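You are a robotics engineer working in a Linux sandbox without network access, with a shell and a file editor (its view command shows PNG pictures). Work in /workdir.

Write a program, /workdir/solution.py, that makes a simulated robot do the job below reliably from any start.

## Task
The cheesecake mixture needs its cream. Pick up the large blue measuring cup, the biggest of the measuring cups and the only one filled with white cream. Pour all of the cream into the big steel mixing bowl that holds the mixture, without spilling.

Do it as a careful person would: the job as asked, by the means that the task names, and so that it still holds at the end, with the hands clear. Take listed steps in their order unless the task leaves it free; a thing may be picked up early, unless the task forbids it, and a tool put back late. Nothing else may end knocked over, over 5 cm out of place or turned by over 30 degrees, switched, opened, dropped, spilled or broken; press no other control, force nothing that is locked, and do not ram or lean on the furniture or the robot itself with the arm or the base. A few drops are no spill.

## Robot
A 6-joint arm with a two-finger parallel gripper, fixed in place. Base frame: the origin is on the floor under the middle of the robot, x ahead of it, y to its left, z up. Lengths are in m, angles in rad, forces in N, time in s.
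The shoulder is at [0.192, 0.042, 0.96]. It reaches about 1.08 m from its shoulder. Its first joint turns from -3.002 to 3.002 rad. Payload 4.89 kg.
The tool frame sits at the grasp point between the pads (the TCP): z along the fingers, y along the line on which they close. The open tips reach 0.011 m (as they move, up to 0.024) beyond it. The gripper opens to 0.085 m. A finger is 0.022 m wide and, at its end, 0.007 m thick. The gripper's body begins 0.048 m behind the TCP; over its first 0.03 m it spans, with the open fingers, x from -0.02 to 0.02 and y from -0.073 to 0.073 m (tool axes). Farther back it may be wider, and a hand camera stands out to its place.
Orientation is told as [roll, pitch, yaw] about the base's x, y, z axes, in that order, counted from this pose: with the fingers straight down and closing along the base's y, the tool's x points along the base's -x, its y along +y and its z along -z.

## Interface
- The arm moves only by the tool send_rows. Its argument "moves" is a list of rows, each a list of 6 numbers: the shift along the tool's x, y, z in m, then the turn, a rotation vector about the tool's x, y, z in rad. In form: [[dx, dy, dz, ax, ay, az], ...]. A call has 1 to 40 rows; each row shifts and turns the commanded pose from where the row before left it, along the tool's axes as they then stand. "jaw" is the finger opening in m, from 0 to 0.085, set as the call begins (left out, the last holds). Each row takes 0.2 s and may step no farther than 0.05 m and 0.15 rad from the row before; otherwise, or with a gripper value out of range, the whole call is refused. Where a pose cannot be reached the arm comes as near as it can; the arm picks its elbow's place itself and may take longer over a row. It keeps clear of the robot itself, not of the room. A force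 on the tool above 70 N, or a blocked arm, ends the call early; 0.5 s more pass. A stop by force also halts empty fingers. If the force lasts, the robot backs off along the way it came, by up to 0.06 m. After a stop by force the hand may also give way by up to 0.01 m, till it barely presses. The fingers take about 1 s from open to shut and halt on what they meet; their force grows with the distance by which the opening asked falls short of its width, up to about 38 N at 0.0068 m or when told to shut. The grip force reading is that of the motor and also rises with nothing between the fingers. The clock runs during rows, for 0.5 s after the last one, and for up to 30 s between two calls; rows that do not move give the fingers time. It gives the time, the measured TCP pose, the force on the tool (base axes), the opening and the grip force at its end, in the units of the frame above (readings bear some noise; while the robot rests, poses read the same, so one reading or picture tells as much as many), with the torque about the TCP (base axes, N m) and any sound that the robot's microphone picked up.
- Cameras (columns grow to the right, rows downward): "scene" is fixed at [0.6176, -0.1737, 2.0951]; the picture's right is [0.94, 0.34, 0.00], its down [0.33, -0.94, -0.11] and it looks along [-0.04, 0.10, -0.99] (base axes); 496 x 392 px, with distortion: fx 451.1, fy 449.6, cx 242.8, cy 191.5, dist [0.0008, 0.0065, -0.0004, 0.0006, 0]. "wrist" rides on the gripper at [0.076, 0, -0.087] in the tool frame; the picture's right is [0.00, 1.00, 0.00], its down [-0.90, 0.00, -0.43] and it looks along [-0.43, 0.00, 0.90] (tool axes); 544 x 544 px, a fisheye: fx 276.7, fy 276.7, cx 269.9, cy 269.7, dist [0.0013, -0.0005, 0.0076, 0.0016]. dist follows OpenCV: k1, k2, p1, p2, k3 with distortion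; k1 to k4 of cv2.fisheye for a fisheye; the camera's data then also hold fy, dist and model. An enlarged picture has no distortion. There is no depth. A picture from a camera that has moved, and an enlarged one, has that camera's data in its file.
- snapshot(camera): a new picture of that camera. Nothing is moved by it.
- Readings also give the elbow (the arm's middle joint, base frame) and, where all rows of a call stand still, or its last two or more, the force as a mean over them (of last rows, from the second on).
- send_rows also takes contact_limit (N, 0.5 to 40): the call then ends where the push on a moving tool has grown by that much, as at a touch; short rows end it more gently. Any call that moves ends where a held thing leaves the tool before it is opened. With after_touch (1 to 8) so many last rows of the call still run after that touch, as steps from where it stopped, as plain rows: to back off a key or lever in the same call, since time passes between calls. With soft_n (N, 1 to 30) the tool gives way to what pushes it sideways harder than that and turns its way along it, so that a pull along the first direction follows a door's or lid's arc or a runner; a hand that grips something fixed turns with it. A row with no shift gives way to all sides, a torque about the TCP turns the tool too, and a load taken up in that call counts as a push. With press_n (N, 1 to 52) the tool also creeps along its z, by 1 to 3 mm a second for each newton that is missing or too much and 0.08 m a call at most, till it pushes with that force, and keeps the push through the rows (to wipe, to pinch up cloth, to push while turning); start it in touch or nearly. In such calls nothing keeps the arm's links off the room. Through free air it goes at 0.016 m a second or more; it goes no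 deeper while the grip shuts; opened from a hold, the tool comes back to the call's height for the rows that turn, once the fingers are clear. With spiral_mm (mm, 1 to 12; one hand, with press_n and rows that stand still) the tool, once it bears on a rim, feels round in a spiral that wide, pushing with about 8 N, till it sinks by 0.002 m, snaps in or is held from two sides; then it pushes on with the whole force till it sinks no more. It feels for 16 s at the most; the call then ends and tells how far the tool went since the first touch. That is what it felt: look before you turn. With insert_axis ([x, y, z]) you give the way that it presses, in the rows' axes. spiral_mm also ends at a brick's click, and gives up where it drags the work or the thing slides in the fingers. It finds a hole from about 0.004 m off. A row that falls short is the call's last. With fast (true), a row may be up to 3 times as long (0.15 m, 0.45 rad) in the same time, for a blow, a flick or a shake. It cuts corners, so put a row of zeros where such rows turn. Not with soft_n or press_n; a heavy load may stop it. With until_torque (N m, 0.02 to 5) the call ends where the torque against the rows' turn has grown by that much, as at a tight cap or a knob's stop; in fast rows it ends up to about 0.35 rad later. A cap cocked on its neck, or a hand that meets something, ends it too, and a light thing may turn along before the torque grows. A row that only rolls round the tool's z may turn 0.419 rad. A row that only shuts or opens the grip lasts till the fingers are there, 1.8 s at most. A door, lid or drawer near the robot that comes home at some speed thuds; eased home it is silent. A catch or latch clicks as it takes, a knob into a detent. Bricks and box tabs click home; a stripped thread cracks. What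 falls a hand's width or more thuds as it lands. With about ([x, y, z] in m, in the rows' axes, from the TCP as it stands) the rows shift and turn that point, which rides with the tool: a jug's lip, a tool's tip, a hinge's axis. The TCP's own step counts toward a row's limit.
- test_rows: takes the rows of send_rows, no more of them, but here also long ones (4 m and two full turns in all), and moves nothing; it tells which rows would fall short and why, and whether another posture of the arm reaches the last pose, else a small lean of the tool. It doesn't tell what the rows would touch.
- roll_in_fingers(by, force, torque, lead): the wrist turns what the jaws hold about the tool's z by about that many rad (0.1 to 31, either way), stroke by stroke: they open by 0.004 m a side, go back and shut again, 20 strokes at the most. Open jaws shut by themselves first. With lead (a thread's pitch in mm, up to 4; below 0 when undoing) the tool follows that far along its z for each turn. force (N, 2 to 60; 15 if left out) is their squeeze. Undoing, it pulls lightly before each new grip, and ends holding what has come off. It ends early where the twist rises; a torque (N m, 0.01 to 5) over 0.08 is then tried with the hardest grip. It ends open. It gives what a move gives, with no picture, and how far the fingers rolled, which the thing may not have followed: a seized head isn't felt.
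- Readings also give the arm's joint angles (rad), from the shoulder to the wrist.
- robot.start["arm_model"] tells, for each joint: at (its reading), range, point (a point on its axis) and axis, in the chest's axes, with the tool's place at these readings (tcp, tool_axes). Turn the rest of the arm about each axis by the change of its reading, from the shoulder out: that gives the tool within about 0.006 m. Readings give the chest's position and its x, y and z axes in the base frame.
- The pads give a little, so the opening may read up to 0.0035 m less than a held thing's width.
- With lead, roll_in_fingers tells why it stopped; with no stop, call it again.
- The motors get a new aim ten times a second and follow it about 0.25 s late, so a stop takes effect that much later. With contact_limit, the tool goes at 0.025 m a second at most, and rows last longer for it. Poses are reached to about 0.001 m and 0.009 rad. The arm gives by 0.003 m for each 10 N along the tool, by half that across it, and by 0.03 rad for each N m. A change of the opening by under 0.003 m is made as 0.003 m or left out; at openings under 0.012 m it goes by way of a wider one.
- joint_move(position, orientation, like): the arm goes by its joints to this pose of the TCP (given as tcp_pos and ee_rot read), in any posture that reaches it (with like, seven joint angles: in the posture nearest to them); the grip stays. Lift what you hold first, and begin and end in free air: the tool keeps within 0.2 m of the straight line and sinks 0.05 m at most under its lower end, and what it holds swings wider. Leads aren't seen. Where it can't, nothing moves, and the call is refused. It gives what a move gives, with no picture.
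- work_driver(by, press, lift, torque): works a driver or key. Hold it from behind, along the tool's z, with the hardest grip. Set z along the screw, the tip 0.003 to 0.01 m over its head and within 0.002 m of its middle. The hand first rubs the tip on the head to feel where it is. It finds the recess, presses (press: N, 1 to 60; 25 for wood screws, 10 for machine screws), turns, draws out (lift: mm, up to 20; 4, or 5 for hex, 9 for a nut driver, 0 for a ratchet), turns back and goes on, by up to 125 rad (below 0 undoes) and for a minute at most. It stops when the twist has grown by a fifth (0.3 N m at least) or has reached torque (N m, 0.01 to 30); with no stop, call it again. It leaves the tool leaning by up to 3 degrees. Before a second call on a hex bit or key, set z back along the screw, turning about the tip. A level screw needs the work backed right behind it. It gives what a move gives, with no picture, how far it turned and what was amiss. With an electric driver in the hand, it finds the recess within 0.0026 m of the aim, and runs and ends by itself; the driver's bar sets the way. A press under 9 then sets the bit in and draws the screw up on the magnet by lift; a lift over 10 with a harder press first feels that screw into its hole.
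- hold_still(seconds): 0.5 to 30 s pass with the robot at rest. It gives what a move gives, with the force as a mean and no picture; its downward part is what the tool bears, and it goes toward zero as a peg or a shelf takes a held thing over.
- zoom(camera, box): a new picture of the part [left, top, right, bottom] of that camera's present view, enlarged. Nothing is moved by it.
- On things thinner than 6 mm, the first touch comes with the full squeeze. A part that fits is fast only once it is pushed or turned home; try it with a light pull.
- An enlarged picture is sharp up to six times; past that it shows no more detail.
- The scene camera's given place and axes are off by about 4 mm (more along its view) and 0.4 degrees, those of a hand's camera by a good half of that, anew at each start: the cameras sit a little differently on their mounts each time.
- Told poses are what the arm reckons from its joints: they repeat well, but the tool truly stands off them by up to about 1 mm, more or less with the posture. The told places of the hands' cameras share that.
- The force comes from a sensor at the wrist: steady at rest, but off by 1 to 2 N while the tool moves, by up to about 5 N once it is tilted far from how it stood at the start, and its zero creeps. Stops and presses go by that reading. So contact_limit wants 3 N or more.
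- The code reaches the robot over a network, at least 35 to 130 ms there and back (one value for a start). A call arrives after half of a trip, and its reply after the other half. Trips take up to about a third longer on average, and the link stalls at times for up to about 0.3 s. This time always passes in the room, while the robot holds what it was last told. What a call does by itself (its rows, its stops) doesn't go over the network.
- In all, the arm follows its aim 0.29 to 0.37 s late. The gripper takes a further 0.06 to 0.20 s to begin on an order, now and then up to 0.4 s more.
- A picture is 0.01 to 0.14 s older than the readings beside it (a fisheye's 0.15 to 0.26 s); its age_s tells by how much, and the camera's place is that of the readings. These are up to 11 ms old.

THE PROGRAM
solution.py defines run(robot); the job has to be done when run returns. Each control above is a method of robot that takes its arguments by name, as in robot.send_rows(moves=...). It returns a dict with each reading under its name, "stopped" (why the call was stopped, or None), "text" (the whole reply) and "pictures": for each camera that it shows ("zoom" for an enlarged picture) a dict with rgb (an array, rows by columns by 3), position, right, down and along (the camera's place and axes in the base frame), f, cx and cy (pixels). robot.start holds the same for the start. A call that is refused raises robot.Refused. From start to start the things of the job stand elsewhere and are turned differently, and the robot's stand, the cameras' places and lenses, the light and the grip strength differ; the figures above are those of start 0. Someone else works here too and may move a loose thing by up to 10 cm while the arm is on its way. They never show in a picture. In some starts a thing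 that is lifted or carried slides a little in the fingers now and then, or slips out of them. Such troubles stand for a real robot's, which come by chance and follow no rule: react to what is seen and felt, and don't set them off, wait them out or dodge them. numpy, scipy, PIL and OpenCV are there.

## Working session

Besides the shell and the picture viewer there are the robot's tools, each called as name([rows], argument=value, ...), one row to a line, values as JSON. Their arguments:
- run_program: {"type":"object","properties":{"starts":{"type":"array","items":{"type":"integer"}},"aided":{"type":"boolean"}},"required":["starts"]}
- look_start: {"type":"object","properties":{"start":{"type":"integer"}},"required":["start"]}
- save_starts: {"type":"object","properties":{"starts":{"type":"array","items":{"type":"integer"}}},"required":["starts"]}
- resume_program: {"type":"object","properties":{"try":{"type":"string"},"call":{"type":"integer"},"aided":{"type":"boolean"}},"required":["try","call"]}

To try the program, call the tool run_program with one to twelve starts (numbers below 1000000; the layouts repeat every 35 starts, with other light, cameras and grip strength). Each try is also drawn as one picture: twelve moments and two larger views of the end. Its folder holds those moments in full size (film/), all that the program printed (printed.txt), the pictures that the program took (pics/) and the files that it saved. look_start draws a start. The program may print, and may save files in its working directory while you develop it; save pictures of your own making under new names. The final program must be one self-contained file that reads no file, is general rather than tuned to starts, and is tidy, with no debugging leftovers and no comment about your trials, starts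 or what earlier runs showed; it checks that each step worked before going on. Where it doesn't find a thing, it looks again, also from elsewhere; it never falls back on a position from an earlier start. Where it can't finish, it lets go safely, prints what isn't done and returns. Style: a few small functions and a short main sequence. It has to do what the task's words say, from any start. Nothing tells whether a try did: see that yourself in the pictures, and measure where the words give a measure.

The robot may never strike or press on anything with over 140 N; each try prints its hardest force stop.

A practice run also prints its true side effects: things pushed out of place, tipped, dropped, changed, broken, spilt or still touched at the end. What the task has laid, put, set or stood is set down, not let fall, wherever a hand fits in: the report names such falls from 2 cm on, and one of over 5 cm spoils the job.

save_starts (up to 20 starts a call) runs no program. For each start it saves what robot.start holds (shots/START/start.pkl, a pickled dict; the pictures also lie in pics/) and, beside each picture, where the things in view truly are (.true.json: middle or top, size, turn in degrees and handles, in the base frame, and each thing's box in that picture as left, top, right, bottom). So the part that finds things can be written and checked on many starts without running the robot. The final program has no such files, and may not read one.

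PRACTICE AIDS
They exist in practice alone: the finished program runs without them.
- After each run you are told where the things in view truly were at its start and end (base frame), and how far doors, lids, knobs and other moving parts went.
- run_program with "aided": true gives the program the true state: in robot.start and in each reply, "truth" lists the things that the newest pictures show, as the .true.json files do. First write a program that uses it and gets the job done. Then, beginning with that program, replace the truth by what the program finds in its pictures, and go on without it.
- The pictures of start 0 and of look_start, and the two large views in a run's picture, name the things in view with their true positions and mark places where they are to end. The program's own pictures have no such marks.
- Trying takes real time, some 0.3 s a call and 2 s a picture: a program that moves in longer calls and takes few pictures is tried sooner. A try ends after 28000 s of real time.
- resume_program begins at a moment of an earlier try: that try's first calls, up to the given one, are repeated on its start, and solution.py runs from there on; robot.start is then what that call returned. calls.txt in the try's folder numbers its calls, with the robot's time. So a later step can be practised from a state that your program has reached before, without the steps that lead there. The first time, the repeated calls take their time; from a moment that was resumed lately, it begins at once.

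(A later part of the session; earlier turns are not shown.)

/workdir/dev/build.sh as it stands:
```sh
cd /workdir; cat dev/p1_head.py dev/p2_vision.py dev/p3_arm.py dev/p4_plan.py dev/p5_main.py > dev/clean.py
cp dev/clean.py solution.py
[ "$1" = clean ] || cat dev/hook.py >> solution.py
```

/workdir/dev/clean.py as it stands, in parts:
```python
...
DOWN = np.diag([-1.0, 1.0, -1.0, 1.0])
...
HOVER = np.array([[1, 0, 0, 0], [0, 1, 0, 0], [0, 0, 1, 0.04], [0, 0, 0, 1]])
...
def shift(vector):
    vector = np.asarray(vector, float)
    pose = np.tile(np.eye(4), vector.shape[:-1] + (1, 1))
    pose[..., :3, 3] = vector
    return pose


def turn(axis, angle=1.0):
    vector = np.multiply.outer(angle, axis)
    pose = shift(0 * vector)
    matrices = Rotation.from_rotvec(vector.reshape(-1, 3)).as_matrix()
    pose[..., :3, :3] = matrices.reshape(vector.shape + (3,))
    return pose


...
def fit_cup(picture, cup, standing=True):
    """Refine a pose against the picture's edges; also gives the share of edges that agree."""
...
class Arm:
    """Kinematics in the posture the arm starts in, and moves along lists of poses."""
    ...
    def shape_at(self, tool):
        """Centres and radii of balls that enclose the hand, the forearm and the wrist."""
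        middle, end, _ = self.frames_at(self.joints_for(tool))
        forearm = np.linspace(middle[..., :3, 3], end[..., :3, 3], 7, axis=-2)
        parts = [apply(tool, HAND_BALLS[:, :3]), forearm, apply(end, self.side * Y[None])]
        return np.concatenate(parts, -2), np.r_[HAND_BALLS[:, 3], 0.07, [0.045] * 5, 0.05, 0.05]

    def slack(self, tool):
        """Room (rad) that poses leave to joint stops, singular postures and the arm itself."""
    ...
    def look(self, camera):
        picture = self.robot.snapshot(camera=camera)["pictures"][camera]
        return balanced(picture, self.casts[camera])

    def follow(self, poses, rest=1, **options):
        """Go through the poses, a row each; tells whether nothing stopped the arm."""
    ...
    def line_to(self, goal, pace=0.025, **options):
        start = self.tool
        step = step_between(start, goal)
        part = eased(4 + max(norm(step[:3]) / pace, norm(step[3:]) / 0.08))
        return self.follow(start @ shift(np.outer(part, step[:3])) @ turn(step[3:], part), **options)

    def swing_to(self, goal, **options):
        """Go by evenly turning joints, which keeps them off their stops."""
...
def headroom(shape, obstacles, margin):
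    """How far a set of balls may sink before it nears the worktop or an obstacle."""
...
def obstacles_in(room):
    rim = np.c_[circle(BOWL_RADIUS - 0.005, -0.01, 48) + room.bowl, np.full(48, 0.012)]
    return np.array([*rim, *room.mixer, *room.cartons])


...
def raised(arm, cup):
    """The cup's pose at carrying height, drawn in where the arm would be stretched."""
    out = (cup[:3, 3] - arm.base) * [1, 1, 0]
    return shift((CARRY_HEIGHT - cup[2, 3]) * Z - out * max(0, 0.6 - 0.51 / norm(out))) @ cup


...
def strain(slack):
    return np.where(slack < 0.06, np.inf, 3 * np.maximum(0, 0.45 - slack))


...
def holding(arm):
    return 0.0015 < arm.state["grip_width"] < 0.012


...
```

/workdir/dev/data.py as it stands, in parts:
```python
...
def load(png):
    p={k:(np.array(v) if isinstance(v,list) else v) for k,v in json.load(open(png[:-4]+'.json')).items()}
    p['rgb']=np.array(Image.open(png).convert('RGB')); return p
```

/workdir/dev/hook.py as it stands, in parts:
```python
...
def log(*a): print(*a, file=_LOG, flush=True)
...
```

```bash
cd /workdir; cat dev/p4_plan.py; cat dev/p5_main.py; cat dev/hook.py; cat dev/exp1.py
```

```text
# ---------------------------------------------------------------- planning

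def headroom(shape, obstacles, margin):
    """How far a set of balls may sink before it nears the worktop or an obstacle."""
    centres, radii = shape
    apart = sum((centres[..., None, i] - obstacles[:, i]) ** 2 for i in (0, 1))
    reach = (radii[:, None] + obstacles[:, 3] + margin) ** 2 - apart
    floor = np.where(reach > 0, obstacles[:, 2] + np.sqrt(abs(reach)), 0).max(-1)
    return (centres[..., 2] - np.maximum(floor, WORKTOP + radii + margin)).min(-1)


def obstacles_in(room):
    rim = np.c_[circle(BOWL_RADIUS - 0.005, -0.01, 48) + room.bowl, np.full(48, 0.012)]
    return np.array([*rim, *room.mixer, *room.cartons])


def carried_headroom(arm, room, cups, grip):
    points = np.vstack([circle(*ring, count=16) for ring in CUP_PROFILE[::2]] + [handle_line(12)])
    shapes = (apply(cups, points), np.full(len(points), 0.004)), arm.shape_at(cups @ grip)
    return np.min([headroom(shape, obstacles_in(room), 0.02) for shape in shapes], axis=0)


def pinch_at(around, lean, flip, depth):
    """Tool pose, in the cup's frame, that has the wall between the fingertips."""
    wall = turn(Z, around) @ shift((CUP_RADIUS - 0.001) * X) @ turn(Y, CUP_FLARE)
    beyond = (0.7 * depth - 0.011 * abs(np.sin(lean))) / np.cos(lean)
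    return (wall @ shift(-0.3 * depth * Z) @ turn(X, lean) @ turn(Z, flip) @ DOWN
            @ shift((beyond - FINGERTIP) * Z))


def raised(arm, cup):
    """The cup's pose at carrying height, drawn in where the arm would be stretched."""
    out = (cup[:3, 3] - arm.base) * [1, 1, 0]
    return shift((CARRY_HEIGHT - cup[2, 3]) * Z - out * max(0, 0.6 - 0.51 / norm(out))) @ cup


def carry_path(start, end):
    """Upright cup poses from start to end, slow enough not to slosh."""
    step = step_between(start, end)
    part = eased(min(38, 8 + max(norm(step[:3]) / 0.024, norm(step[3:]) / 0.085)))
    return start @ shift(np.outer(part, step[:3])) @ turn(step[3:], part)


def pour_path(arm, room, pour, tilts=TILTS):
    """Cup poses that tip it about its lip, from carrying height down to as low as is free."""
    from_beaters = room.bowl - room.mixer[0][:3] if room.mixer else np.zeros(3)
    aim = room.bowl + 0.4 * from_beaters * [1, 1, 0]
    spout = shift(aim) @ turn(Z, pour.heading) @ shift(-0.012 * X)
    from_lip = shift(-CUP_RADIUS * X) @ turn(Z, -pour.lip)
    rise = -carried_headroom(arm, room, spout @ turn(Y, TILTS) @ from_lip, pour.grip)
    rise = ndimage.uniform_filter1d(ndimage.maximum_filter1d(np.maximum(rise, 0), 3), 3)
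    rise += max(0, CARRY_HEIGHT - aim[2] - rise[0]) * ramp(TILTS, 0.7, 0)
    return shift(np.outer(np.interp(tilts, TILTS, rise), Z)) @ spout @ turn(Y, tilts) @ from_lip


def strain(slack):
    return np.where(slack < 0.06, np.inf, 3 * np.maximum(0, 0.45 - slack))


def rank_pinches(arm, room, cup, depth):
    """The pinches that the arm can make, each with its cost, the best first."""
    choices = np.radians(list(itertools.product(range(70, 291, 10), range(-50, 51, 10), (-90, 90))))
    grips = np.array([pinch_at(*choice, depth) for choice in choices])
    tools = np.array([cup, HOVER @ cup, raised(arm, cup)])[:, None] @ grips
    cost = strain(arm.slack(tools).min(0)) + 2.5 * choices[:, 1] ** 2
    shape = arm.shape_at(tools[0])
    camera = apply(grips, HAND_BALLS[-1:, :3])
    to_handle = norm(camera - handle_line(), axis=2).min(1) - HAND_BALLS[-1, 3]
    for margin, penalty in ((0.025, 0.3), (0.015, 1), (0.006, np.inf)):
        cost[(headroom(shape, obstacles_in(room), margin) < 0) | (to_handle < margin)] += penalty
    return [(cost[i], grips[i]) for i in cost.argsort() if np.isfinite(cost[i])]


def best_pour(arm, room, start, grip):
    """The easiest, lowest way to carry the cup from start and tip it away from the fingers."""
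    best = SimpleNamespace(cost=np.inf)
    opposite = bearing(-apply(grip, 0.015 * Z)[0])
    for aside, heading in np.radians(list(itertools.product((0, -30, 30), range(0, 360, 15)))):
        pour = SimpleNamespace(grip=grip, lip=wrap(opposite + aside), heading=heading)
        if abs(pour.lip) < np.radians(75):
            continue
        cups = pour_path(arm, room, pour)
        fall = apply(cups[3:] @ turn(Z, pour.lip), CUP_RADIUS * X)[..., 2].mean() - room.bowl[2]
        pour.cost = 20 * fall + 0.3 * norm(step_between(start, cups[0])[3:]) + 0.4 * abs(aside)
        if pour.cost < best.cost:
            carry = carry_path(start, cups[0])[::2]
            tools = np.concatenate([carry, cups]) @ grip
            pour.cost += strain(arm.slack(tools).min())
            if (pour.cost < best.cost and abs(np.diff(arm.joints_for(tools), axis=0)).max() < 0.7
                    and carried_headroom(arm, room, carry, grip).min() > -0.005):
                best = pour
    return best


def best_pinch(arm, room, cup, depth):
    """The pinch that best serves both the picking up and the pour."""
    least, best = np.inf, None
    for rank, (cost, grip) in enumerate(rank_pinches(arm, room, cup, depth)):
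        if cost + 0.03 * rank > least:
            break
        cost += best_pour(arm, room, raised(arm, cup), grip).cost
        if cost < least:
            least, best = cost, grip
    if best is None:
        raise Unfinished("there is no safe way to take the cup and pour from it")
    return best


# ---------------------------------------------------------------- the steps

def look_at(arm, place, distance=0.16):
    """A wrist picture of a place, from as steeply above it as the arm reaches."""
    for tilt in np.radians(np.arange(0, 60, 5)):
        tool = (shift(place) @ turn(Z, bearing(place - arm.base)) @ turn(Y, -tilt) @ DOWN
                @ shift([-0.034, 0, -distance]))
        if arm.slack(tool) > 0.25:
            break
    if not arm.swing_to(tool, jaw=0.085):
        raise Unfinished("the arm was stopped on its way to look")
    return arm.look("wrist")


def search(arm, find, name):
    """Find a thing with the scene camera, else with the wrist camera along the worktop."""
    ahead = np.r_[arm.base[:2] + [0.7, 0], WORKTOP]
    for side in (None, 0.0, -0.3, 0.3):
        picture = arm.look("scene") if side is None else look_at(arm, ahead + side * Y, 0.3)
        found = find(picture, ahead, 0.8)
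        if found is not None:
            return found, picture
    raise Unfinished(f"the {name} was not found")


def survey(arm):
    bowl, picture = search(arm, find_bowl, "mixing bowl")
    mixer = find_mixer(picture, bowl)
    cup, picture = search(arm, find_cup, "measuring cup")
    return SimpleNamespace(bowl=bowl, mixer=mixer, cup=cup, cartons=find_cartons(picture, cup[:3, 3]))


def inspect_cup(arm, room):
    """Measure the standing cup from close by; gives the picture that shows it."""
    for _ in range(5):
        picture = look_at(arm, apply(room.cup, 0.02 * X)[0])
        rough = find_cup(picture, room.cup[:3, 3], 0.25)
        if rough is None:
            room.cup, _ = search(arm, find_cup, "measuring cup")
            continue
        cup, agreement = fit_cup(picture, rough)
        if agreement > 0.6 and is_near(cup, room.cup, 0.04, np.pi):
            room.cup, room.cartons = cup, find_cartons(picture, cup[:3, 3]) or room.cartons
            return picture
        room.cup = rough
    raise Unfinished("the measuring cup could not be made out from close by")


def holding(arm):
    return 0.0015 < arm.state["grip_width"] < 0.012


def seen_grip(arm, grip):
    """The tool's pose in the cup's frame as the wrist camera shows it now."""
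    if not holding(arm):
        raise Dropped("the cup left the fingers")
    cup, agreement = fit_cup(arm.look("wrist"), arm.tool @ inv(grip), standing=False)
    return inv(cup) @ arm.tool if agreement > 0.4 else grip


def move_cup(arm, cups, grip, **options):
    if not arm.follow(cups @ grip, **options):
        raise Unfinished("the arm was stopped") if holding(arm) else Dropped("the cup left the fingers")


def carry_to(arm, cup, grip):
    move_cup(arm, carry_path(arm.tool @ inv(grip), cup), grip, rest=2)
    return seen_grip(arm, grip)


def let_go(arm):
    arm.follow([], jaw=JAW_OPEN)
    arm.line_to(HOVER @ arm.tool)
    arm.line_to(raised(arm, arm.tool))


def pinch(arm, room, grip):
    """Shut the fingers on the cup's wall, provided it still stands where it was seen."""
    arm.swing_to(raised(arm, room.cup) @ grip, jaw=JAW_OPEN)
    for above, options in ((shift(0.09 * Z), {}), (HOVER, {}), (np.eye(4), {"contact_limit": 4})):
        arrived = arm.line_to(above @ room.cup @ grip, **options)
        cup, agreement = fit_cup(arm.look("wrist"), room.cup)
        if not (arrived and agreement > 0.35 and is_near(cup, room.cup, 0.007, 0.15)):
            return False
    arm.follow([], jaw=0.0)
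    return holding(arm)


def pour_cream(arm, room, grip):
    grip = carry_to(arm, raised(arm, room.cup), grip)
    for _ in range(3):
        pour = best_pour(arm, room, arm.tool @ inv(grip), grip)
        if np.isinf(pour.cost):
            raise Unfinished("there is no safe way to pour")
        pour.grip = grip = carry_to(arm, pour_path(arm, room, pour)[0], grip)
        picture = arm.look("scene")
        bowl = find_bowl(picture, room.bowl, 0.35)
        if bowl is None or norm(bowl - room.bowl) < 0.012:
            break
        room.bowl = bowl
    cups = pour_path(arm, room, pour, eased(70) * TILTS[-1])
    arm.line_to(cups[0] @ grip)
    move_cup(arm, cups, grip, rest=25)
    move_cup(arm, cups[::-2], grip)
    return seen_grip(arm, grip)


def put_back(arm, room, grip):
    grip = carry_to(arm, raised(arm, room.cup), grip)
    grip = carry_to(arm, HOVER @ room.cup, grip)
    arm.line_to(HOVER @ room.cup @ grip)
    arm.line_to(shift(-0.004 * Z) @ room.cup @ grip, contact_limit=3)
    let_go(arm)


class Dropped(Unfinished):
    pass


def run(robot):
    arm = Arm(robot)
    room = survey(arm)
    for _ in range(4):
        picture = inspect_cup(arm, room)
        holds_cream(picture, room.cup)
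        depth = np.clip(freeboard(picture, room.cup) - 0.006, 0.012, 0.022)
        grip = best_pinch(arm, room, room.cup, depth)
        if pinch(arm, room, grip):
            break
        let_go(arm)
    grip = seen_grip(arm, grip)
    grip = carry_to(arm, HOVER @ room.cup, grip)
    grip = pour_cream(arm, room, grip)
    put_back(arm, room, grip)
    holds_cream(inspect_cup(arm, room), room.cup)


import pickle
np.set_printoptions(precision=4, suppress=True, linewidth=200)
_LOG = open('log.txt', 'w'); _OUT = []
def log(*a): print(*a, file=_LOG, flush=True)
def _fmt(cup): return '%s %s' % (apply(cup, np.array([0.0445, 0, -0.0255]))[0], np.degrees(Rotation.from_matrix(cup[:3, :3]).as_euler('xyz')).round(1))
def _wrap(name, text):
    f = globals()[name]
    def g(*a, **k):
        r = f(*a, **k); log('   ', name, text(r, *a)); return r
    globals()[name] = g
def _fit(r, picture, guess, *a):
    _OUT[-1]['guess'] = guess; _OUT[-1]['fit'] = r
    return '%s share %.2f' % (_fmt(r[0]), r[1])
_wrap('fit_cup', _fit)
for _n in ('freeboard', 'holds_cream', 'find_bowl', 'pinch'): _wrap(_n, lambda r, *a: r)
_wrap('find_cartons', lambda r, *a: np.array(r[::3]).round(3).tolist())
_wrap('find_cup', lambda r, *a: None if r is None else _fmt(r))
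_wrap('best_pinch', lambda r, *a: 'around %.0f lean %.0f depth %.4f' % (np.degrees(bearing(apply(r, 0.015 * Z)[0])), np.degrees(np.arcsin(r[2, 0])), a[-1]))
_wrap('seen_grip', lambda r, *a: 'around %.0f lean %.1f side %.1f tip %.4f' % (np.degrees(bearing(apply(r, 0.015 * Z)[0])), np.degrees(np.arcsin(r[2, 0])), np.degrees(np.arcsin(r[2, 1])), apply(r, FINGERTIP * Z)[0, 2]))
class _Spy:
    def __init__(s, robot): s.r = robot; s.start = s.last = robot.start; s.Refused = robot.Refused; s.n = 0
    def __getattr__(s, name):
        def call(**k):
            r = getattr(s.r, name)(**k); s.n += 1
            if 'tcp_pos' in r:
                s.last = r
                extra = {a: b for a, b in r.items() if a not in ('text', 'time', 'tcp_pos', 'ee_rot', 'ft_force', 'mean force', 'wrist_torque', 'grip_width', 'gripper_force', 'joint angles', 'elbow', "joints allow a turn about the tool's z of", 'chest position', 'chest axes', 'truth', 'pictures') and b}
                log(s.n, 'move', len(k.get('moves', [])), r['time'], r['tcp_pos'], r['ft_force'], r['grip_width'], r['gripper_force'], extra or '')
            elif name == 'snapshot':
                t = {t['name']: t for t in r.get('truth', [])}; c = t.get('measuring cup')
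                log(s.n, k['camera'], c and (c['centre'], c['yaw'], c['tilt']))
                _OUT.append(dict(n=s.n, camera=k['camera'], picture=r['pictures'][k['camera']], truth=t, state={a: s.last[a] for a in ('tcp_pos', 'ee_rot', 'grip_width')}))
            return r
        return call
_run = run
def run(robot):
    try: _run(_Spy(robot))
    finally: pickle.dump((robot.start, _OUT), open('out.pkl', 'wb'))


def run(robot):
    arm = Arm(robot); home = arm.tool
    room = survey(arm)
    inspect_cup(arm, room)
    grip0 = best_pinch(arm, room, room.cup, 0.016)
    arm.swing_to(raised(arm, room.cup) @ grip0, jaw=JAW_OPEN)
    arm.line_to(HOVER @ room.cup @ grip0)
    for jaw in (0.0045, 0.0035, 0.0025, 0.001, 0.0):
        log('### jaw', jaw)
        cup = fit_cup(arm.look('wrist'), room.cup)[0]; cup[2,3]=0.953; room.cup=cup
        arm.line_to(cup @ grip0)
        arm.follow([], jaw=jaw); arm.follow([], rest=3)
        arm.line_to(shift(0.012 * Z) @ cup @ grip0, pace=0.004)
        for k in range(4):
            a = eased(22) * 2 * np.pi
            arm.follow(shift(np.c_[0.03 * (np.cos(a) - 1), 0.02 * np.sin(a), 0.012 + 0 * a]) @ cup @ turn(Z, 0.15 * np.sin(a)) @ grip0)
            if k % 2: arm.look('wrist')
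        arm.line_to(cup @ grip0, pace=0.004)
        arm.follow([], jaw=JAW_OPEN)
        arm.line_to(HOVER @ cup @ grip0)
    arm.line_to(raised(arm, arm.tool)); arm.swing_to(home)
```

```bash
cd /workdir; cat dev/p2_vision.py; cat dev/widths.py; ls runs; cat dev/base.py
```

```text
# ---------------------------------------------------------------- seeing

def project(picture, points):
    offset = points - picture["position"]
    x, y, z = (offset @ picture[axis] for axis in ("right", "down", "along"))
    k = picture.get("dist", np.zeros(5))
    if picture.get("model") == "fisheye":
        r = np.hypot(x, y) + 1e-12
        angle = np.arctan2(r, z)
        scale = angle * np.polyval([*k[::-1], 1], angle ** 2) / r
        u, v = x * scale, y * scale
    else:
        x, y = x / np.maximum(z, 1e-3), y / np.maximum(z, 1e-3)
        r2 = np.minimum(x * x + y * y, 2.0)
        scale = np.polyval([k[4], k[1], k[0], 1], r2)
        u = x * scale + 2 * k[2] * x * y + k[3] * (r2 + 2 * x * x)
        v = y * scale + 2 * k[3] * x * y + k[2] * (r2 + 2 * y * y)
    fy = picture.get("fy", picture["f"])
    return np.stack([picture["f"] * u + picture["cx"], fy * v + picture["cy"]], -1)


def colour_cast(rgb):
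    """The camera's gain on red, green and blue, judged by what is nearly grey."""
    level = rgb.mean(2)
    grey = (level > 30) & (level < 220) & (np.ptp(rgb, axis=2) < 0.35 * level)
    return np.median(rgb[grey] / level[grey, None], axis=0)


def balanced(picture, cast):
    rgb = picture["rgb"]
    rgb = np.where(rgb.min(2, keepdims=True) > 245, rgb, rgb / cast)
    return {**picture, "rgb": rgb.astype(np.float32)}


def colours(picture, points):
    """Red, green and blue that a picture shows at a 2-D array of points in the room."""
    pixels = np.clip(project(picture, points), -10, 5000).astype(np.float32)
    return cv2.split(cv2.remap(picture["rgb"], pixels, None, cv2.INTER_LINEAR))


def plan_grid(centre, half, z, step):
    """Points of a level square, by y and x."""
    ticks = np.arange(-half, half, step)
    x, y = np.meshgrid(centre[0] + ticks, centre[1] + ticks)
    return np.stack([x, y, np.full_like(x, z)], -1)


def ramp(values, low, high):
    return np.clip((values - low) / (high - low), 0, 1)


def ring_mean(image, inner, outer, step):
    ticks = np.arange(-int(outer / step), int(outer / step) + 1) * step
    radius = np.hypot(*np.meshgrid(ticks, ticks))
    ring = ((radius >= inner) & (radius <= outer)).astype(np.float32)
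    return cv2.filter2D(image.astype(np.float32), -1, ring / ring.sum(), borderType=0)


def find_bowl(picture, near, half, step=0.003):
    """Middle of the bowl's rim: a circle of its size around the yellowish mixture."""
    grid = plan_grid(near, half, WORKTOP + BOWL_HEIGHT, step)
    r, g, b = colours(picture, grid)
    gy, gx = np.gradient(ndimage.gaussian_filter(g, 1.0))
    rim = np.zeros(g.shape)
    for cos, sin, _ in circle(1.0, count=72):
        edge = ramp(-gx * cos - gy * sin - 2 * abs(gx * sin - gy * cos), 1, 12)
        rim += ndimage.shift(edge, -BOWL_RADIUS / step * np.array([sin, cos]), order=0) / 72
    mixture = (g > 70) & (g > 1.07 * b) & (r < 1.14 * g)
    score = rim * ramp(ring_mean(mixture, 0, 0.125, step), 0.05, 0.2)
    return grid.reshape(-1, 3)[score.argmax()] if score.max() > 0.3 else None


def find_cup(picture, near, half, step=0.0025):
    """Rough pose of the standing cup: a light disc from which a blue loop sticks out."""
    grid = plan_grid(near, half, WORKTOP + CUP_HEIGHT, step)
    light = ramp(colours(picture, grid)[2], 70, 130)
    disc = ring_mean(light, 0, 0.044, step) - ring_mean(light, 0.05, 0.068, step)
    peaks = (disc == ndimage.maximum_filter(disc, 21)) & (disc > 0.45)
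    line = handle_line(30)
    across = np.cross(np.gradient(line, axis=0), Z)
    across *= 0.009 / norm(across, axis=1, keepdims=True)
    best, found = 0.5, None
    for centre in grid[peaks]:
        places = shift(plan_grid(centre, 0.0175, centre[2], step).reshape(-1, 1, 3))
        poses = (places @ turn(Z, np.radians(np.arange(0, 360, 3)))).reshape(-1, 4, 4)
        (r, _, b), (_, _, left), (_, _, right) = (
            colours(picture, apply(poses, line + side * across))
            for side in (0, 1, -1))
        ridge = ramp(b - np.maximum(left, right), 10, 70).mean(1)
        inside, outside = (
            colours(picture, apply(poses, circle(radius, count=16)))[2]
            for radius in (0.042, 0.048))
        score = ridge * (0.8 + 0.2 * ramp(inside - outside, 0, 120).mean(1))
        i = score.argmax()
        if score[i] > best and np.median((b - r)[i]) > 5:
            best, found = score[i], poses[i]
    return found


def outline(picture, cup):
    """Points on the cup's silhouette in a picture, and their outward normals."""
    body = apply(cup, np.vstack([circle(*ring) for ring in CUP_PROFILE]))
    pixels = project(picture, body).astype(np.float32)
    corners = cv2.convexHull(pixels, returnPoints=False).ravel()
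    hull = resample(body[np.r_[corners, corners[0]]], 90)
    rods = apply(cup, handle_line())
    out, across = (np.cross(np.gradient(line, axis=0), line - picture["position"])
                   for line in (hull, rods))
    out *= np.sign(np.sum(out * (hull - hull.mean(0)))) / norm(out, axis=1, keepdims=True)
    across /= norm(across, axis=1, keepdims=True)
    clear = np.array([cv2.pointPolygonTest(pixels[corners], pixel.tolist(), True) < -4
                      for pixel in project(picture, rods)])
    rods, across = rods[clear], across[clear]
    return (np.vstack([hull, rods + ROD_RADIUS * across, rods - ROD_RADIUS * across]),
            np.vstack([out, across, -across]))


def edge_offsets(picture, points, normals, reach):
    """How far out along each normal the cup's colour ends, and how plain that edge is."""
    ticks = np.arange(-reach - 0.002, reach + 0.002, 0.0002)
    r, _, b = colours(picture, points[:, None] + normals[:, None] * ticks[:, None])
    cuplike = np.clip(b + 1.5 * (b - r), 60, 240)
    fall = -ndimage.gaussian_filter1d(cuplike, 3, axis=1, order=1) * (abs(ticks) < reach)
    best = (fall * (1 - 0.4 * abs(ticks) / reach)).argmax(1)
    return ticks[best], ramp(fall[np.arange(len(best)), best], 2, 6)


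def fit_cup(picture, cup, standing=True):
    """Refine a pose against the picture's edges; also gives the share of edges that agree."""
    stiffness = np.diag([0.02, 0.02, 0.02, *[1e6 if standing else 1e-4] * 2, 1e-4, 2.0])
    for reach in np.geomspace(0.012, 0.002, 14):
        points, normals = outline(picture, cup)
        offsets, plain = edge_offsets(picture, points, normals, reach)
        slopes = np.c_[normals, np.cross(points - cup[:3, 3], normals), np.ones(len(points))]
        change = np.zeros(7)
        for _ in range(4):
            misfit = offsets - slopes @ change
            weighted = slopes.T * plain / (1 + (3 * misfit / reach) ** 2) ** 2
            change = np.linalg.solve(weighted @ slopes + stiffness, weighted @ offsets)
        cup = shift(cup[:3, 3] + change[:3]) @ turn(change[3:6]) @ shift(-cup[:3, 3]) @ cup
    return cup, np.mean(plain * (abs(misfit) < 0.0008))


def freeboard(picture, cup):
    """How far under the rim the far inner wall turns from blue to cream."""
    depths = np.arange(0.006, 0.046, 0.0005)
    far = bearing(cup[:3, 3] - picture["position"]) + np.linspace(-0.9, 0.9, 25)
    wall = (CUP_RADIUS - 0.002) * X - np.outer(depths, [np.tan(CUP_FLARE), 0, 1])
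    r, _, b = colours(picture, apply(shift(cup[:3, 3]) @ turn(Z, far), wall))
    paling = ndimage.gaussian_filter1d(np.mean(r / (b + 1), axis=0), 2, order=1)
    return depths[paling.argmax()]


def holds_cream(picture, cup):
    """Whether the part of the cup's floor that shows through its mouth is white."""
    floor = np.vstack([circle(radius, 0.003 - CUP_HEIGHT) for radius in (0.01, 0.02, 0.03, 0.036)])
    rays = apply(inv(cup), picture["position"]) - floor
    at_rim = floor - rays * floor[:, 2:] / rays[:, 2:]
    shown = norm(at_rim, axis=1) < CUP_RADIUS - 0.004
    r, _, b = colours(picture, apply(cup, floor)[None])
    return np.sum(shown & (r > 0.94 * b)) > 0.4 * shown.sum()


def blobs(mask, grid, least, most):
    """The points of each patch of a plan view whose area is within the bounds."""
    labels, _ = ndimage.label(mask)
    area = np.bincount(labels.ravel()) * (grid[0, 1, 0] - grid[0, 0, 0]) ** 2
    return [grid[labels == i] for i in range(1, len(area)) if least < area[i] < most]


def find_cartons(picture, near):
    """Balls (x, y, z, radius) that enclose what stands near under a yellow cap."""
    grid = plan_grid(near, 0.4, WORKTOP + CARTON_HEIGHT, 0.0025)
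    r, g, b = colours(picture, grid)
    yellow = (g > 110) & (g > 0.76 * r) & (g - b > 50)
    by_blue = ndimage.maximum_filter((b > 70) & (b > 1.35 * g), 9)
    labels, _ = ndimage.label(yellow)
    caps = blobs(np.isin(labels, labels[yellow & by_blue]), grid, 0.5e-4, 16e-4)
    return [[*(cap.mean(0) - drop * Z), 0.045] for cap in caps for drop in (0.035, 0.07, 0.105)]


def find_mixer(picture, bowl):
    """Balls that enclose the white hand mixer by the bowl and its beaters over the rim."""
    ways = shift(bowl) @ turn(Z, np.radians(np.arange(360)))

    def whiteness(near, far, left, right):
        x, y = np.meshgrid(np.linspace(near, far, 9), np.linspace(left, right, 9))
        patch = apply(ways, np.c_[x.ravel(), y.ravel(), np.zeros(x.size)])
        r, _, b = colours(picture, patch)
        return np.mean(ramp(b, 90, 200) * (b > 0.9 * r), axis=1)

    flanks = np.maximum(whiteness(0.19, 0.27, 0.06, 0.08), whiteness(0.19, 0.27, -0.08, -0.06))
    score = (whiteness(0.19, 0.27, -0.035, 0.035) - flanks) * whiteness(0.05, 0.09, -0.03, 0.03)
    way = ways[score.argmax(), :3, 0]
    return [[*(bowl + far * way + height * Z), radius]
            for far, height, radius in MIXER_BALLS if score.max() > 0.1]


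import sys,re
for d in sys.argv[1:]:
    print('\n==',d,end=' ')
    for l in open(d+'/log.txt'):
        if l.startswith('###'): print('\n'+l.strip(),end=': ')
        elif ' move ' in l:
            w=l.split()
            if float(w[10])<0.02: print('%.1f/%.0f'%(float(w[10])*1e3,float(w[11])),end=' ')
            if 'stopped' in l: print('STOP',w[13:22],end=' ')
        elif ' wrist (' in l: print('<%s>'%l.split('],')[1].strip()[:-1].replace('.0','').replace(' ',''),end=' ')
003_start2
004_start2
005_start2
006_start2
007_start2
008_start1
009_start0
009_start22
009_start25
009_start3
009_start5
009_start8
010_start3
010_start8
import numpy as np, pickle
from scipy.spatial.transform import Rotation as Rot
DOWN=np.diag([-1.,1,-1]); UP=np.array([0,0,1.])
def rot(v): return Rot.from_rotvec(v).as_matrix()
def pose(r): return np.array(r['tcp_pos']), Rot.from_euler('xyz',r['ee_rot']).as_matrix()@DOWN
class A:
    def __init__(s,robot): s.robot=robot; s.st=robot.start; s.out=[]
    def follow(s,poses,still=0,**kw):
        pp,RR=pose(s.st); rows=[]
        for pn,Rn in poses:
            rows.append([*map(float,RR.T@(pn-pp)),*map(float,Rot.from_matrix(RR.T@Rn).as_rotvec())]); pp,RR=pn,Rn
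        rows+=[[0.]*6]*still
        for i in range(0,len(rows),40):
            s.st=r=s.robot.send_rows(moves=rows[i:i+40],**kw)
            print({k:r.get(k) for k in ("time","tcp_pos","mean force","wrist_torque","grip_width","gripper_force","stopped")})
    def go(s,p1,R1,v=0.03,w=0.09,**kw):
        p,R=pose(s.st); rv=Rot.from_matrix(R.T@R1).as_rotvec()
        n=int(max(np.linalg.norm(p1-p)/v,np.linalg.norm(rv)/w))+2
        u=np.arange(1,n+1)/n; u=u*u*(3-2*u)
        s.follow([(p+(p1-p)*t,R@rot(rv*t)) for t in u],**kw)
    def snap(s,tag,cam='wrist'):
        r=s.robot.snapshot(camera=cam); s.out.append((tag,pose(s.st),r['pictures'][cam],r.get('truth')))
        pickle.dump(s.out,open('out.pkl','wb'))
        c=[t for t in r.get('truth',[]) if t['name']=='measuring cup']
        print(tag,c)
        return c[0] if c else None
def cupframe(t):
    R=rot(UP*np.radians(t['yaw'])); c=np.array(t['centre'])-0.0445*R[:,0]; c[2]=0.9515
    return c,R
def grasp(lean,flip): return rot([0,np.radians(lean),0])@rot(UP*np.pi*flip)@DOWN
TAPER=np.radians(5.6)
def rodgrasp(c,C,side,x,lean,tip,flip,depth=0.0):
    F=C@rot(UP*(-side*TAPER))
    R=F@rot([np.radians(tip),0,0])@grasp(lean,flip)
    p=c+C@[x,side*(0.0225-(x-0.039)*np.tan(TAPER)),0]+R[:,2]*depth
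    return p,R
def rimgrasp(c,az,lean,flip,depth):
    F=rot(UP*np.radians(az))@rot([0,np.radians(4.5),0])
    R=F@rot(UP*(np.pi/2+np.pi*flip))@rot([0,-np.radians(lean),0])@DOWN
    p=np.array([c[0],c[1],0.953])+rot(UP*np.radians(az))[:,0]*0.044+R[:,2]*(depth-0.024)
    return p,R
```

```bash
cd /workdir; for s in 3 8 22; do echo "=== $s"; grep -v "^    " runs/009_start$s/log.txt | tail -n +9 | cut -c1-330; done; python3 dev/widths.py runs/009* runs/010*; python3 -c "
import json;d=json.load(open('shots/0/pics/000_scene.true.json'));print([t for t in (d if isinstance(d,list) else d['things']) if 'measuring' in t['name']])"
```

```text
=== 3
9 wrist ([0.847, -0.295, 0.928], 4.0, 0)
10 move 6 18.9 [0.8121, -0.254, 0.9609] [-0.9, -0.5, 0.7] 0.03 0.1 
11 wrist ([0.847, -0.295, 0.928], 4.0, 0)
12 move 1 20.7 [0.8122, -0.254, 0.9612] [-0.6, -1.4, 0.7] 0.0048 38.8 
13 wrist ([0.848, -0.292, 0.928], 4.0, 0)
14 move 11 23.8 [0.8117, -0.2538, 1.0035] [-0.8, -0.1, -2.1] 0.0048 38.2 
15 wrist ([0.847, -0.292, 0.969], 4.0, 2)
16 move 16 25.6 [0.8116, -0.2544, 1.0531] [-0.7, -0.7, 0.1] 0.0 31.8 {'stopped': 'stopped in row 6: the held thing left the tool; the commanded pose is now the measured one', 'stopped in row 6': 'the held thing left the tool; the commanded pose is now the measured one'}
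=== 8
9 wrist ([0.85, -0.154, 0.928], 61.0, 0)
10 move 6 25.6 [0.8344, -0.237, 0.9659] [-0.1, 0.9, -1.2] 0.0296 0.0 
11 wrist ([0.85, -0.154, 0.928], 61.0, 0)
12 move 1 27.3 [0.8345, -0.2369, 0.9659] [0.1, 0.9, -1.1] 0.0036 35.8 
13 wrist ([0.844, -0.154, 0.928], 65.0, 0)
14 move 11 30.4 [0.8307, -0.2368, 1.0059] [-0.4, 0.8, -3.4] 0.0036 35.7 
15 wrist ([0.848, -0.156, 0.966], 60.0, 2)
16 move 16 32.8 [0.8296, -0.237, 1.1127] [0.1, 1.0, -1.3] 0.0 32.3 {'stopped': 'stopped in row 9: the held thing left the tool; the commanded pose is now the measured one', 'stopped in row 9': 'the held thing left the tool; the commanded pose is now the measured one'}
=== 22
9 wrist ([0.835, -0.209, 0.928], -141.0, 0)
10 move 6 21.6 [0.8728, -0.2289, 0.9607] [-0.9, -1.5, 2.6] 0.0296 0.2 
11 wrist ([0.835, -0.209, 0.928], -141.0, 0)
12 move 1 23.3 [0.8728, -0.229, 0.9607] [-1.0, -2.2, 2.7] 0.0062 37.8 
13 wrist ([0.835, -0.217, 0.928], -135.0, 1)
14 move 11 26.4 [0.8784, -0.2239, 1.0003] [-1.2, -1.7, 0.2] 0.0062 37.4 
15 wrist ([0.84, -0.216, 0.967], -129.0, 1)
16 move 17 29.1 [0.8801, -0.2241, 1.1184] [-1.1, -1.0, 1.9] 0.0 30.5 {'stopped': 'stopped in row 10: the held thing left the tool; the commanded pose is now the measured one', 'stopped in row 10': 'the held thing left the tool; the commanded pose is now the measured one'}

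== runs/009_start0 <13,0> <13,0> <13,0> <13,0> 5.2/36 <14,0> 5.2/36 <13,1> 4.4/35 <10,2> 3.6/34 <-41,3> 3.6/34 3.6/33 3.6/33 3.6/34 3.6/34 <-41,4> 3.6/34 <0,4> 3.6/34 <4,1> 3.6/34 3.6/34 STOP ['"stopped', 'in', 'row', '6:', 'the', 'force', 'on', 'the', 'tool'] <4,0> 
== runs/009_start22 <-141,0> <-141,0> <-141,0> <-141,0> 6.2/38 <-135,1> 6.2/37 <-129,1> 0.0/30 STOP ["'stopped", 'in', 'row', '10:', 'the', 'held', 'thing', 'left', 'the'] 
== runs/009_start25 <-4,0> <-4,0> <-4,0> <-4,0> 4.8/29 <0,0> 4.8/29 <-3,1> 4.8/29 <-3,1> 4.8/29 <-24,1> 4.8/30 3.9/29 3.3/27 3.3/28 3.3/27 <-22,6> 2.7/27 <-3,2> 2.7/27 <-3,4> 2.7/27 2.7/27 STOP ['"stopped', 'in', 'row', '6:', 'the', 'force', 'on', 'the', 'tool'] <-3,0> 
== runs/009_start3 <4,0> <4,0> <4,0> <4,0> 4.8/39 <4,0> 4.8/38 <4,2> 0.0/32 STOP ["'stopped", 'in', 'row', '6:', 'the', 'held', 'thing', 'left', 'the'] 
== runs/009_start5 <-66,0> <-66,0> <-66,0> <-66,0> 4.8/18 <-66,0> 4.8/18 <-66,2> 4.8/18 <-66,1> 4.8/17 <-39,2> 4.8/17 4.4/17 4.4/17 4.4/17 4.4/17 <-39,1> 4.4/17 <-66,2> 4.4/17 <-66,2> 4.4/16 4.4/17 STOP ['"stopped', 'in', 'row', '6:', 'the', 'force', 'on', 'the', 'tool'] <-67,0> 
== runs/009_start8 <61,0> <61,0> <61,0> <61,0> 3.6/36 <65,0> 3.6/36 <60,2> 0.0/32 STOP ["'stopped", 'in', 'row', '9:', 'the', 'held', 'thing', 'left', 'the'] 
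== runs/010_start3 <4,0> 
### jaw 0.0045: <4,0> 4.8/5 4.8/6 5.2/5 5.2/5 5.2/5 <3,8> 5.2/6 5.2/5 <2,9> 4.8/5 
### jaw 0.0035: <4,0> 4.8/38 4.8/39 3.6/0 STOP ["'stopped", 'in', 'row', '7:', 'the', 'held', 'thing', 'left', 'the'] 3.6/0 3.6/0 <16,0> 3.6/0 3.6/0 <14,0> 3.6/0 
### jaw 0.0025: <15,0> 1.2/0 1.6/0 1.6/0 1.6/0 1.6/0 <19,0> 1.6/0 1.6/0 <19,0> 1.6/0 
### jaw 0.001: <19,0> 0.0/33 0.0/33 0.0/33 0.0/33 0.0/33 <19,0> 0.0/33 0.0/33 <19,0> 0.0/32 
### jaw 0.0: <19,0> 0.0/32 0.0/33 0.0/33 0.0/33 0.0/33 <19,0> 0.0/33 0.0/33 <19,0> 0.0/34 
== runs/010_start8 <61,0> 
### jaw 0.0045: <61,0> 5.2/0 5.2/0 5.2/0 5.2/0 2.8/34 <27,0> 2.8/34 2.8/34 <25,0> 2.8/35 
### jaw 0.0035: <25,0> 4.8/37 4.8/38 4.8/37 4.8/37 4.8/38 <24,1> 4.8/37 4.0/37 <22,5> 4.0/37 
### jaw 0.0025: <23,0> 3.6/36 3.6/36 3.6/36 3.6/35 3.2/36 <20,7> 3.2/36 3.2/36 <20,7> 3.2/36 
### jaw 0.001: <23,0> 5.2/38 5.2/38 5.2/38 4.4/36 4.4/37 <18,3> 4.4/37 4.4/37 <17,4> 4.0/36 
### jaw 0.0: <18,0> 3.6/36 3.6/36 3.6/36 3.6/36 3.6/36 <14,1> 3.6/36 3.2/36 <15,5> 3.2/36 [{'name': 'measuring cup', 'centre': [0.845, -0.254, 0.928], 'size': [0.179, 0.09, 0.055], 'yaw': 13.0, 'tilt': 0, 'foot_top_z': [0.9, 0.955], 'box': [281, 281, 352, 317]}]
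```

```bash
cd /workdir; grep -n "move" runs/010_start3/log.txt | sed -n 14,24p | cut -c1-200
cat > dev/exp2.py <<'EOF'


JAW_OPEN = 0.026
def rod_at(side, lean, tip, flip, x=0.06, beyond=0.0):
    taper = np.radians(5.6)
    return (shift([x, side * (0.0225 - (x - 0.039) * np.tan(taper)), -0.0015]) @ turn(Z, -side * taper)
            @ turn(X, tip) @ turn(Y, lean) @ turn(Z, flip) @ DOWN @ shift((beyond - 0.008) * Z))

def rank_pinches(arm, room, cup, depth):
    choices = np.array(list(itertools.product((-1, 1), np.radians(range(-50, 51, 10)), np.radians(range(-40, 41, 10)), (0, np.pi))))
    grips = np.array([rod_at(*choice, x=0.06 + 0.02 * abs(np.tan(choice[1]))) for choice in choices])
    tools = np.array([cup, HOVER @ cup, raised(arm, cup)])[:, None] @ grips
    cost = strain(arm.slack(tools).min(0)) + 2.5 * choices[:, 1] ** 2 + 2.5 * choices[:, 2] ** 2
    shape = arm.shape_at(tools[0])
    for margin, penalty in ((0.025, 0.3), (0.015, 1), (0.006, np.inf)):
        cost[(headroom(shape, obstacles_in(room), margin) < 0)] += penalty
    log('rod choices', [(round(cost[i], 2), choices[i][0], np.degrees(choices[i][1:]).round().tolist()) for i in cost.argsort()[:4]])
    return [(cost[i], grips[i]) for i in cost.argsort() if np.isfinite(cost[i])]

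def pinch(arm, room, grip):
    arm.swing_to(raised(arm, room.cup) @ grip, jaw=JAW_OPEN)
    arm.line_to(room.cup @ grip @ shift(-0.05 * Z))
    arm.line_to(room.cup @ grip, contact_limit=4)
    arm.follow([], jaw=0.0)
    return holding(arm)

def let_go(arm):
    arm.follow([], jaw=JAW_OPEN)
    arm.line_to(arm.tool @ shift(-0.05 * Z))
    arm.line_to(raised(arm, arm.tool))

def seen_grip(arm, grip):
    fit_cup(arm.look("wrist"), arm.tool @ inv(grip), standing=False)
    return grip

_run2 = run
def run(robot):
    home = Arm(robot).tool
    try: _run2(robot)
    except Unfinished as e: print(e)
    arm = Arm(robot); arm.state = robot.last; arm.swing_to(home)
EOF
sh dev/build.sh; cat dev/clean.py dev/exp2.py dev/hook.py > solution.py
```

```text
29:20 move 6 53.7 [0.8134, -0.2532, 1.0026] [-0.7, -0.5, -0.5] 0.03 0.0 
33:22 move 6 55.8 [0.8133, -0.2524, 0.9628] [-0.8, -1.1, 0.3] 0.03 0.0 
34:23 move 1 57.2 [0.8136, -0.2527, 0.9633] [-0.3, -0.8, 0.4] 0.0048 38.3 
35:24 move 3 58.6 [0.8136, -0.2526, 0.9633] [-0.4, -1.1, 0.4] 0.0048 38.8 
36:25 move 7 60.5 [0.8133, -0.2525, 0.974] [-0.8, -0.2, 0.0] 0.0036 0.1 {'stopped': 'stopped in row 7: the held thing left the tool; the commanded pose is now the measured one', 'stopped in row 7': 't
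37:26 move 23 65.9 [0.814, -0.2522, 0.9747] [0.0, -1.0, 0.6] 0.0036 0.1 
38:27 move 23 71.2 [0.8134, -0.2527, 0.9741] [-0.9, -0.6, -0.6] 0.0036 0.0 
40:29 move 23 76.8 [0.8131, -0.2514, 0.9747] [-0.3, -0.8, -0.2] 0.0036 0.0 
41:30 move 23 82.2 [0.8135, -0.2523, 0.9748] [-0.5, -1.1, 0.2] 0.0036 0.0 
43:32 move 8 84.8 [0.8131, -0.2519, 0.9716] [-2.1, -0.4, 16.6] 0.0036 0.2 
44:33 move 1 87.4 [0.8133, -0.2521, 0.9734] [-1.0, -1.0, 0.2] 0.0304 0.1 
```

run_program(starts=[3,8,22,5], aided=true)

```text
start 3: the program ran to its end; ended at 99 s after 34 calls; force stops 0; side effects: none; picture: runs/011_start3/film.png
truly, at the start (base frame, m): measuring cup middle [0.847, -0.295, 0.928], turned 4.0 degrees; steel mixing bowl middle [0.773, 0.154, 0.973], turned -90.0 degrees
truly, at the end (base frame, m): measuring cup middle [0.847, -0.295, 0.928], turned 4.0 degrees; steel mixing bowl middle [0.773, 0.154, 0.973], turned -90.0 degrees
truly, parts that move: hob power key slides from 0 (shut) to 2 (open) mm: -0 at the start, -0 to -0 on the way, -0 at the end; hob plus key slides from 0 (shut) to 2 (open) mm: -0 at the start, -0 to -0 on the way, -0 at the end; hob minus key slides from 0 (shut) to 2 (open) mm: -0 at the start, -0 to -0 on the way, -0 at the end; back right ring key slides from 0 (shut) to 2 (open) mm: -0 at the start, -0 to -0 on the way, -0 at the end; front right ring key slides from 0 (shut) to 2 (open) mm: -0 at the start, -0 to -0 on the way, -0 at the end; back left ring key slides from 0 (shut) to 2 (open) mm: -0 at the start, -0 to -0 on the way, -0 at the end; kitchen scale tare button slides from 0 (shut) to 2 (open) mm: -0 at the start, -0 to -0 on the way, -0 at the end; front left ring key slides from 0 (shut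) to 2 (open) mm: -0 at the start, -0 to -0 on the way, -0 at the end

start 8: the program ran to its end; ended at 100 s after 34 calls; force stops 0; side effects: none; picture: runs/011_start8/film.png
truly, at the start (base frame, m): measuring cup middle [0.85, -0.154, 0.928], turned 61.0 degrees; steel mixing bowl middle [0.772, 0.204, 0.973], turned -90.0 degrees
truly, at the end (base frame, m): measuring cup middle [0.846, -0.153, 0.928], turned 60.0 degrees; steel mixing bowl middle [0.772, 0.204, 0.973], turned -90.0 degrees
truly, parts that move: hob power key slides from 0 (shut) to 2 (open) mm: -0 at the start, -0 to -0 on the way, -0 at the end; hob plus key slides from 0 (shut) to 2 (open) mm: -0 at the start, -0 to -0 on the way, -0 at the end; hob minus key slides from 0 (shut) to 2 (open) mm: -0 at the start, -0 to -0 on the way, -0 at the end; back right ring key slides from 0 (shut) to 2 (open) mm: -0 at the start, -0 to -0 on the way, -0 at the end; front right ring key slides from 0 (shut) to 2 (open) mm: -0 at the start, -0 to -0 on the way, -0 at the end; back left ring key slides from 0 (shut) to 2 (open) mm: -0 at the start, -0 to -0 on the way, -0 at the end; front left ring key slides from 0 (shut) to 2 (open) mm: -0 at the start, -0 to -0 on the way, -0 at the end; top baking drawer slides from 0 (shut) to 380 (open) mm: 0 at the start, 0 to 0 on the way, 0 at the end

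start 22: the program ran to its end; ended at 35 s after 11 calls; force stops 0; side effects: none; picture: runs/011_start22/film.png
truly, at the start (base frame, m): measuring cup middle [0.835, -0.209, 0.928], turned -141.0 degrees; steel mixing bowl middle [0.823, 0.204, 0.973], turned -90.0 degrees
truly, at the end (base frame, m): measuring cup middle [0.836, -0.223, 0.928], turned -143.0 degrees; steel mixing bowl middle [0.823, 0.204, 0.973], turned -90.0 degrees
truly, parts that move: hob power key slides from 0 (shut) to 2 (open) mm: -0 at the start, -0 to -0 on the way, -0 at the end; hob plus key slides from 0 (shut) to 2 (open) mm: -0 at the start, -0 to -0 on the way, -0 at the end; hob minus key slides from 0 (shut) to 2 (open) mm: -0 at the start, -0 to -0 on the way, -0 at the end; back right ring key slides from 0 (shut) to 2 (open) mm: -0 at the start, -0 to -0 on the way, -0 at the end; front right ring key slides from 0 (shut) to 2 (open) mm: -0 at the start, -0 to -0 on the way, -0 at the end; back left ring key slides from 0 (shut) to 2 (open) mm: -0 at the start, -0 to -0 on the way, -0 at the end; front left ring key slides from 0 (shut) to 2 (open) mm: -0 at the start, -0 to -0 on the way, -0 at the end; kitchen scale tare button slides from 0 (shut) to 2 (open) mm: -0 at the start, -0 to -0 on the way, -0 at the end
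the cup left the fingers

start 5: the program ran to its end; ended at 99 s after 34 calls; force stops 0; side effects: none; picture: runs/011_start5/film.png
truly, at the start (base frame, m): measuring cup middle [0.882, -0.232, 0.928], turned -66.0 degrees; steel mixing bowl middle [0.823, 0.204, 0.973], turned -90.0 degrees
truly, at the end (base frame, m): measuring cup middle [0.882, -0.231, 0.928], turned -66.0 degrees; steel mixing bowl middle [0.823, 0.204, 0.973], turned -90.0 degrees
truly, parts that move: hob power key slides from 0 (shut) to 2 (open) mm: -0 at the start, -0 to -0 on the way, -0 at the end; hob plus key slides from 0 (shut) to 2 (open) mm: -0 at the start, -0 to -0 on the way, -0 at the end; hob minus key slides from 0 (shut) to 2 (open) mm: -0 at the start, -0 to -0 on the way, -0 at the end; back right ring key slides from 0 (shut) to 2 (open) mm: -0 at the start, -0 to -0 on the way, -0 at the end; front right ring key slides from 0 (shut) to 2 (open) mm: -0 at the start, -0 to -0 on the way, -0 at the end; kitchen scale tare button slides from 0 (shut) to 2 (open) mm: -0 at the start, -0 to -0 on the way, -0 at the end; back left ring key slides from 0 (shut) to 2 (open) mm: -0 at the start, -0 to -0 on the way, -0 at the end; front left ring key slides from 0 (shut) to 2 (open) mm: -0 at the start, -0 to -0 on the way, -0 at the end
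```

```bash
cd /workdir; python3 dev/widths.py runs/011*; echo; grep -h "rod choices" runs/011*/log.txt; cat runs/011_start22/log.txt | cut -c1-300
```

```text
== runs/011_start22 <-141,0> 6.2/37 <-142,0> 0.0/31 STOP ["'stopped", 'in', 'row', '9:', 'the', 'held', 'thing', 'left', 'the'] 0.0/30 
== runs/011_start3 <4,0> 6.4/40 <4,0> 6.4/40 <4,0> 6.4/40 <4,0> 6.4/40 <31,6> 6.4/40 6.4/40 6.4/39 6.4/39 6.4/39 <33,9> 6.4/40 <6,10> 6.4/39 <6,10> 6.4/39 6.4/40 STOP ['"stopped', 'in', 'row', '6:', 'the', 'force', 'on', 'the', 'tool'] <4,0> 
== runs/011_start5 <-66,0> 6.4/20 <-66,0> 6.4/19 <-66,1> 6.4/20 <-66,1> 6.4/19 <-31,1> 6.4/19 6.4/19 6.4/19 6.4/19 6.4/19 <-31,1> 6.4/19 <-66,1> 6.4/19 <-66,1> 6.4/19 6.4/19 STOP ['"stopped', 'in', 'row', '6:', 'the', 'force', 'on', 'the', 'tool'] <-66,0> 
== runs/011_start8 <61,0> 6.4/40 <60,0> 6.4/39 <59,0> 6.4/39 <60,1> 6.4/39 <65,0> 6.4/39 6.4/39 6.4/39 6.4/39 6.4/38 <66,2> 6.4/38 <60,1> 6.4/38 <60,1> 6.4/38 6.4/38 <60,0> 
rod choices [(np.float64(0.08), np.float64(-1.0), [0.0, 10.0, 180.0]), (np.float64(0.08), np.float64(-1.0), [0.0, 10.0, 0.0]), (np.float64(0.14), np.float64(-1.0), [10.0, 0.0, 0.0]), (np.float64(0.14), np.float64(-1.0), [10.0, 0.0, 180.0])]
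rod choices [(np.float64(0.38), np.float64(1.0), [-20.0, 0.0, 0.0]), (np.float64(0.38), np.float64(1.0), [-20.0, -10.0, 0.0]), (np.float64(0.44), np.float64(-1.0), [-20.0, -10.0, 0.0]), (np.float64(0.44), np.float64(-1.0), [-20.0, -10.0, 180.0])]
rod choices [(np.float64(0.38), np.float64(-1.0), [-20.0, 10.0, 0.0]), (np.float64(0.38), np.float64(-1.0), [-20.0, 10.0, 180.0]), (np.float64(0.38), np.float64(-1.0), [-10.0, 20.0, 180.0]), (np.float64(0.38), np.float64(-1.0), [-10.0, 20.0, 0.0])]
rod choices [(np.float64(0.08), np.float64(1.0), [0.0, -10.0, 0.0]), (np.float64(0.08), np.float64(1.0), [0.0, -10.0, 180.0]), (np.float64(0.15), np.float64(1.0), [-10.0, -10.0, 180.0]), (np.float64(0.15), np.float64(1.0), [-10.0, -10.0, 0.0])]
1 scene ([0.835, -0.209, 0.928], -141.0, 0)
    find_bowl [0.83   0.2078 1.042 ]
2 scene ([0.835, -0.209, 0.928], -141.0, 0)
    find_cup [ 0.8429 -0.2057  0.9275] [   0.    0. -141.]
    find_cartons [[1.037, -0.345, 1.0, 0.045]]
3 move 27 8.6 [0.8672, -0.1914, 1.1165] [-0.3, -0.2, 0.6] 0.085 0.1 
4 wrist ([0.835, -0.209, 0.928], -141.0, 0)
    find_cup [ 0.8329 -0.2107  0.9275] [   0.    0. -141.]
    fit_cup [ 0.8326 -0.2113  0.9251] [   0.     0.  -141.3] share 0.87
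    find_cartons [[1.021, -0.348, 1.0, 0.045]]
    holds_cream False
    freeboard 0.022000000000000013
rod choices [(np.float64(0.08), np.float64(-1.0), [0.0, 10.0, 180.0]), (np.float64(0.08), np.float64(-1.0), [0.0, 10.0, 0.0]), (np.float64(0.14), np.float64(-1.0), [10.0, 0.0, 0.0]), (np.float64(0.14), np.float64(-1.0), [10.0, 0.0, 180.0])]
    best_pinch around 19 lean -19 depth 0.0160
5 move 13 18.4 [0.8239, -0.2397, 1.1655] [-1.1, -1.3, 1.0] 0.0257 0.0 
6 move 11 21.3 [0.8001, -0.2364, 1.0007] [-1.2, -1.4, 1.5] 0.0257 0.1 
7 move 7 24.4 [0.823, -0.2403, 0.9564] [-1.3, -1.2, 1.8] 0.0257 0.1 
8 move 1 26.0 [0.823, -0.2403, 0.9565] [-1.0, -1.7, 2.0] 0.0062 37.2 
    pinch True
9 wrist ([0.835, -0.209, 0.928], -142.0, 0)
    fit_cup [ 0.8389 -0.211   0.9213] [  14.9   -1.9 -136.6] share 0.32
    seen_grip around 19 lean -18.7 side -20.0 tip -0.0156
10 move 11 28.3 [0.8229, -0.2405, 0.9941] [-0.8, -1.5, 1.4] 0.0 30.8 {'stopped': 'stopped in row 9: the held thing left the tool; the commanded pose is now the measured one', 'stopped in row 9': 'the held thing left the tool; the commanded pose is now the measured one'}
11 move 29 34.9 [0.36, 0.1471, 1.3578] [0.4, -0.1, 0.0] 0.0 30.4 
```

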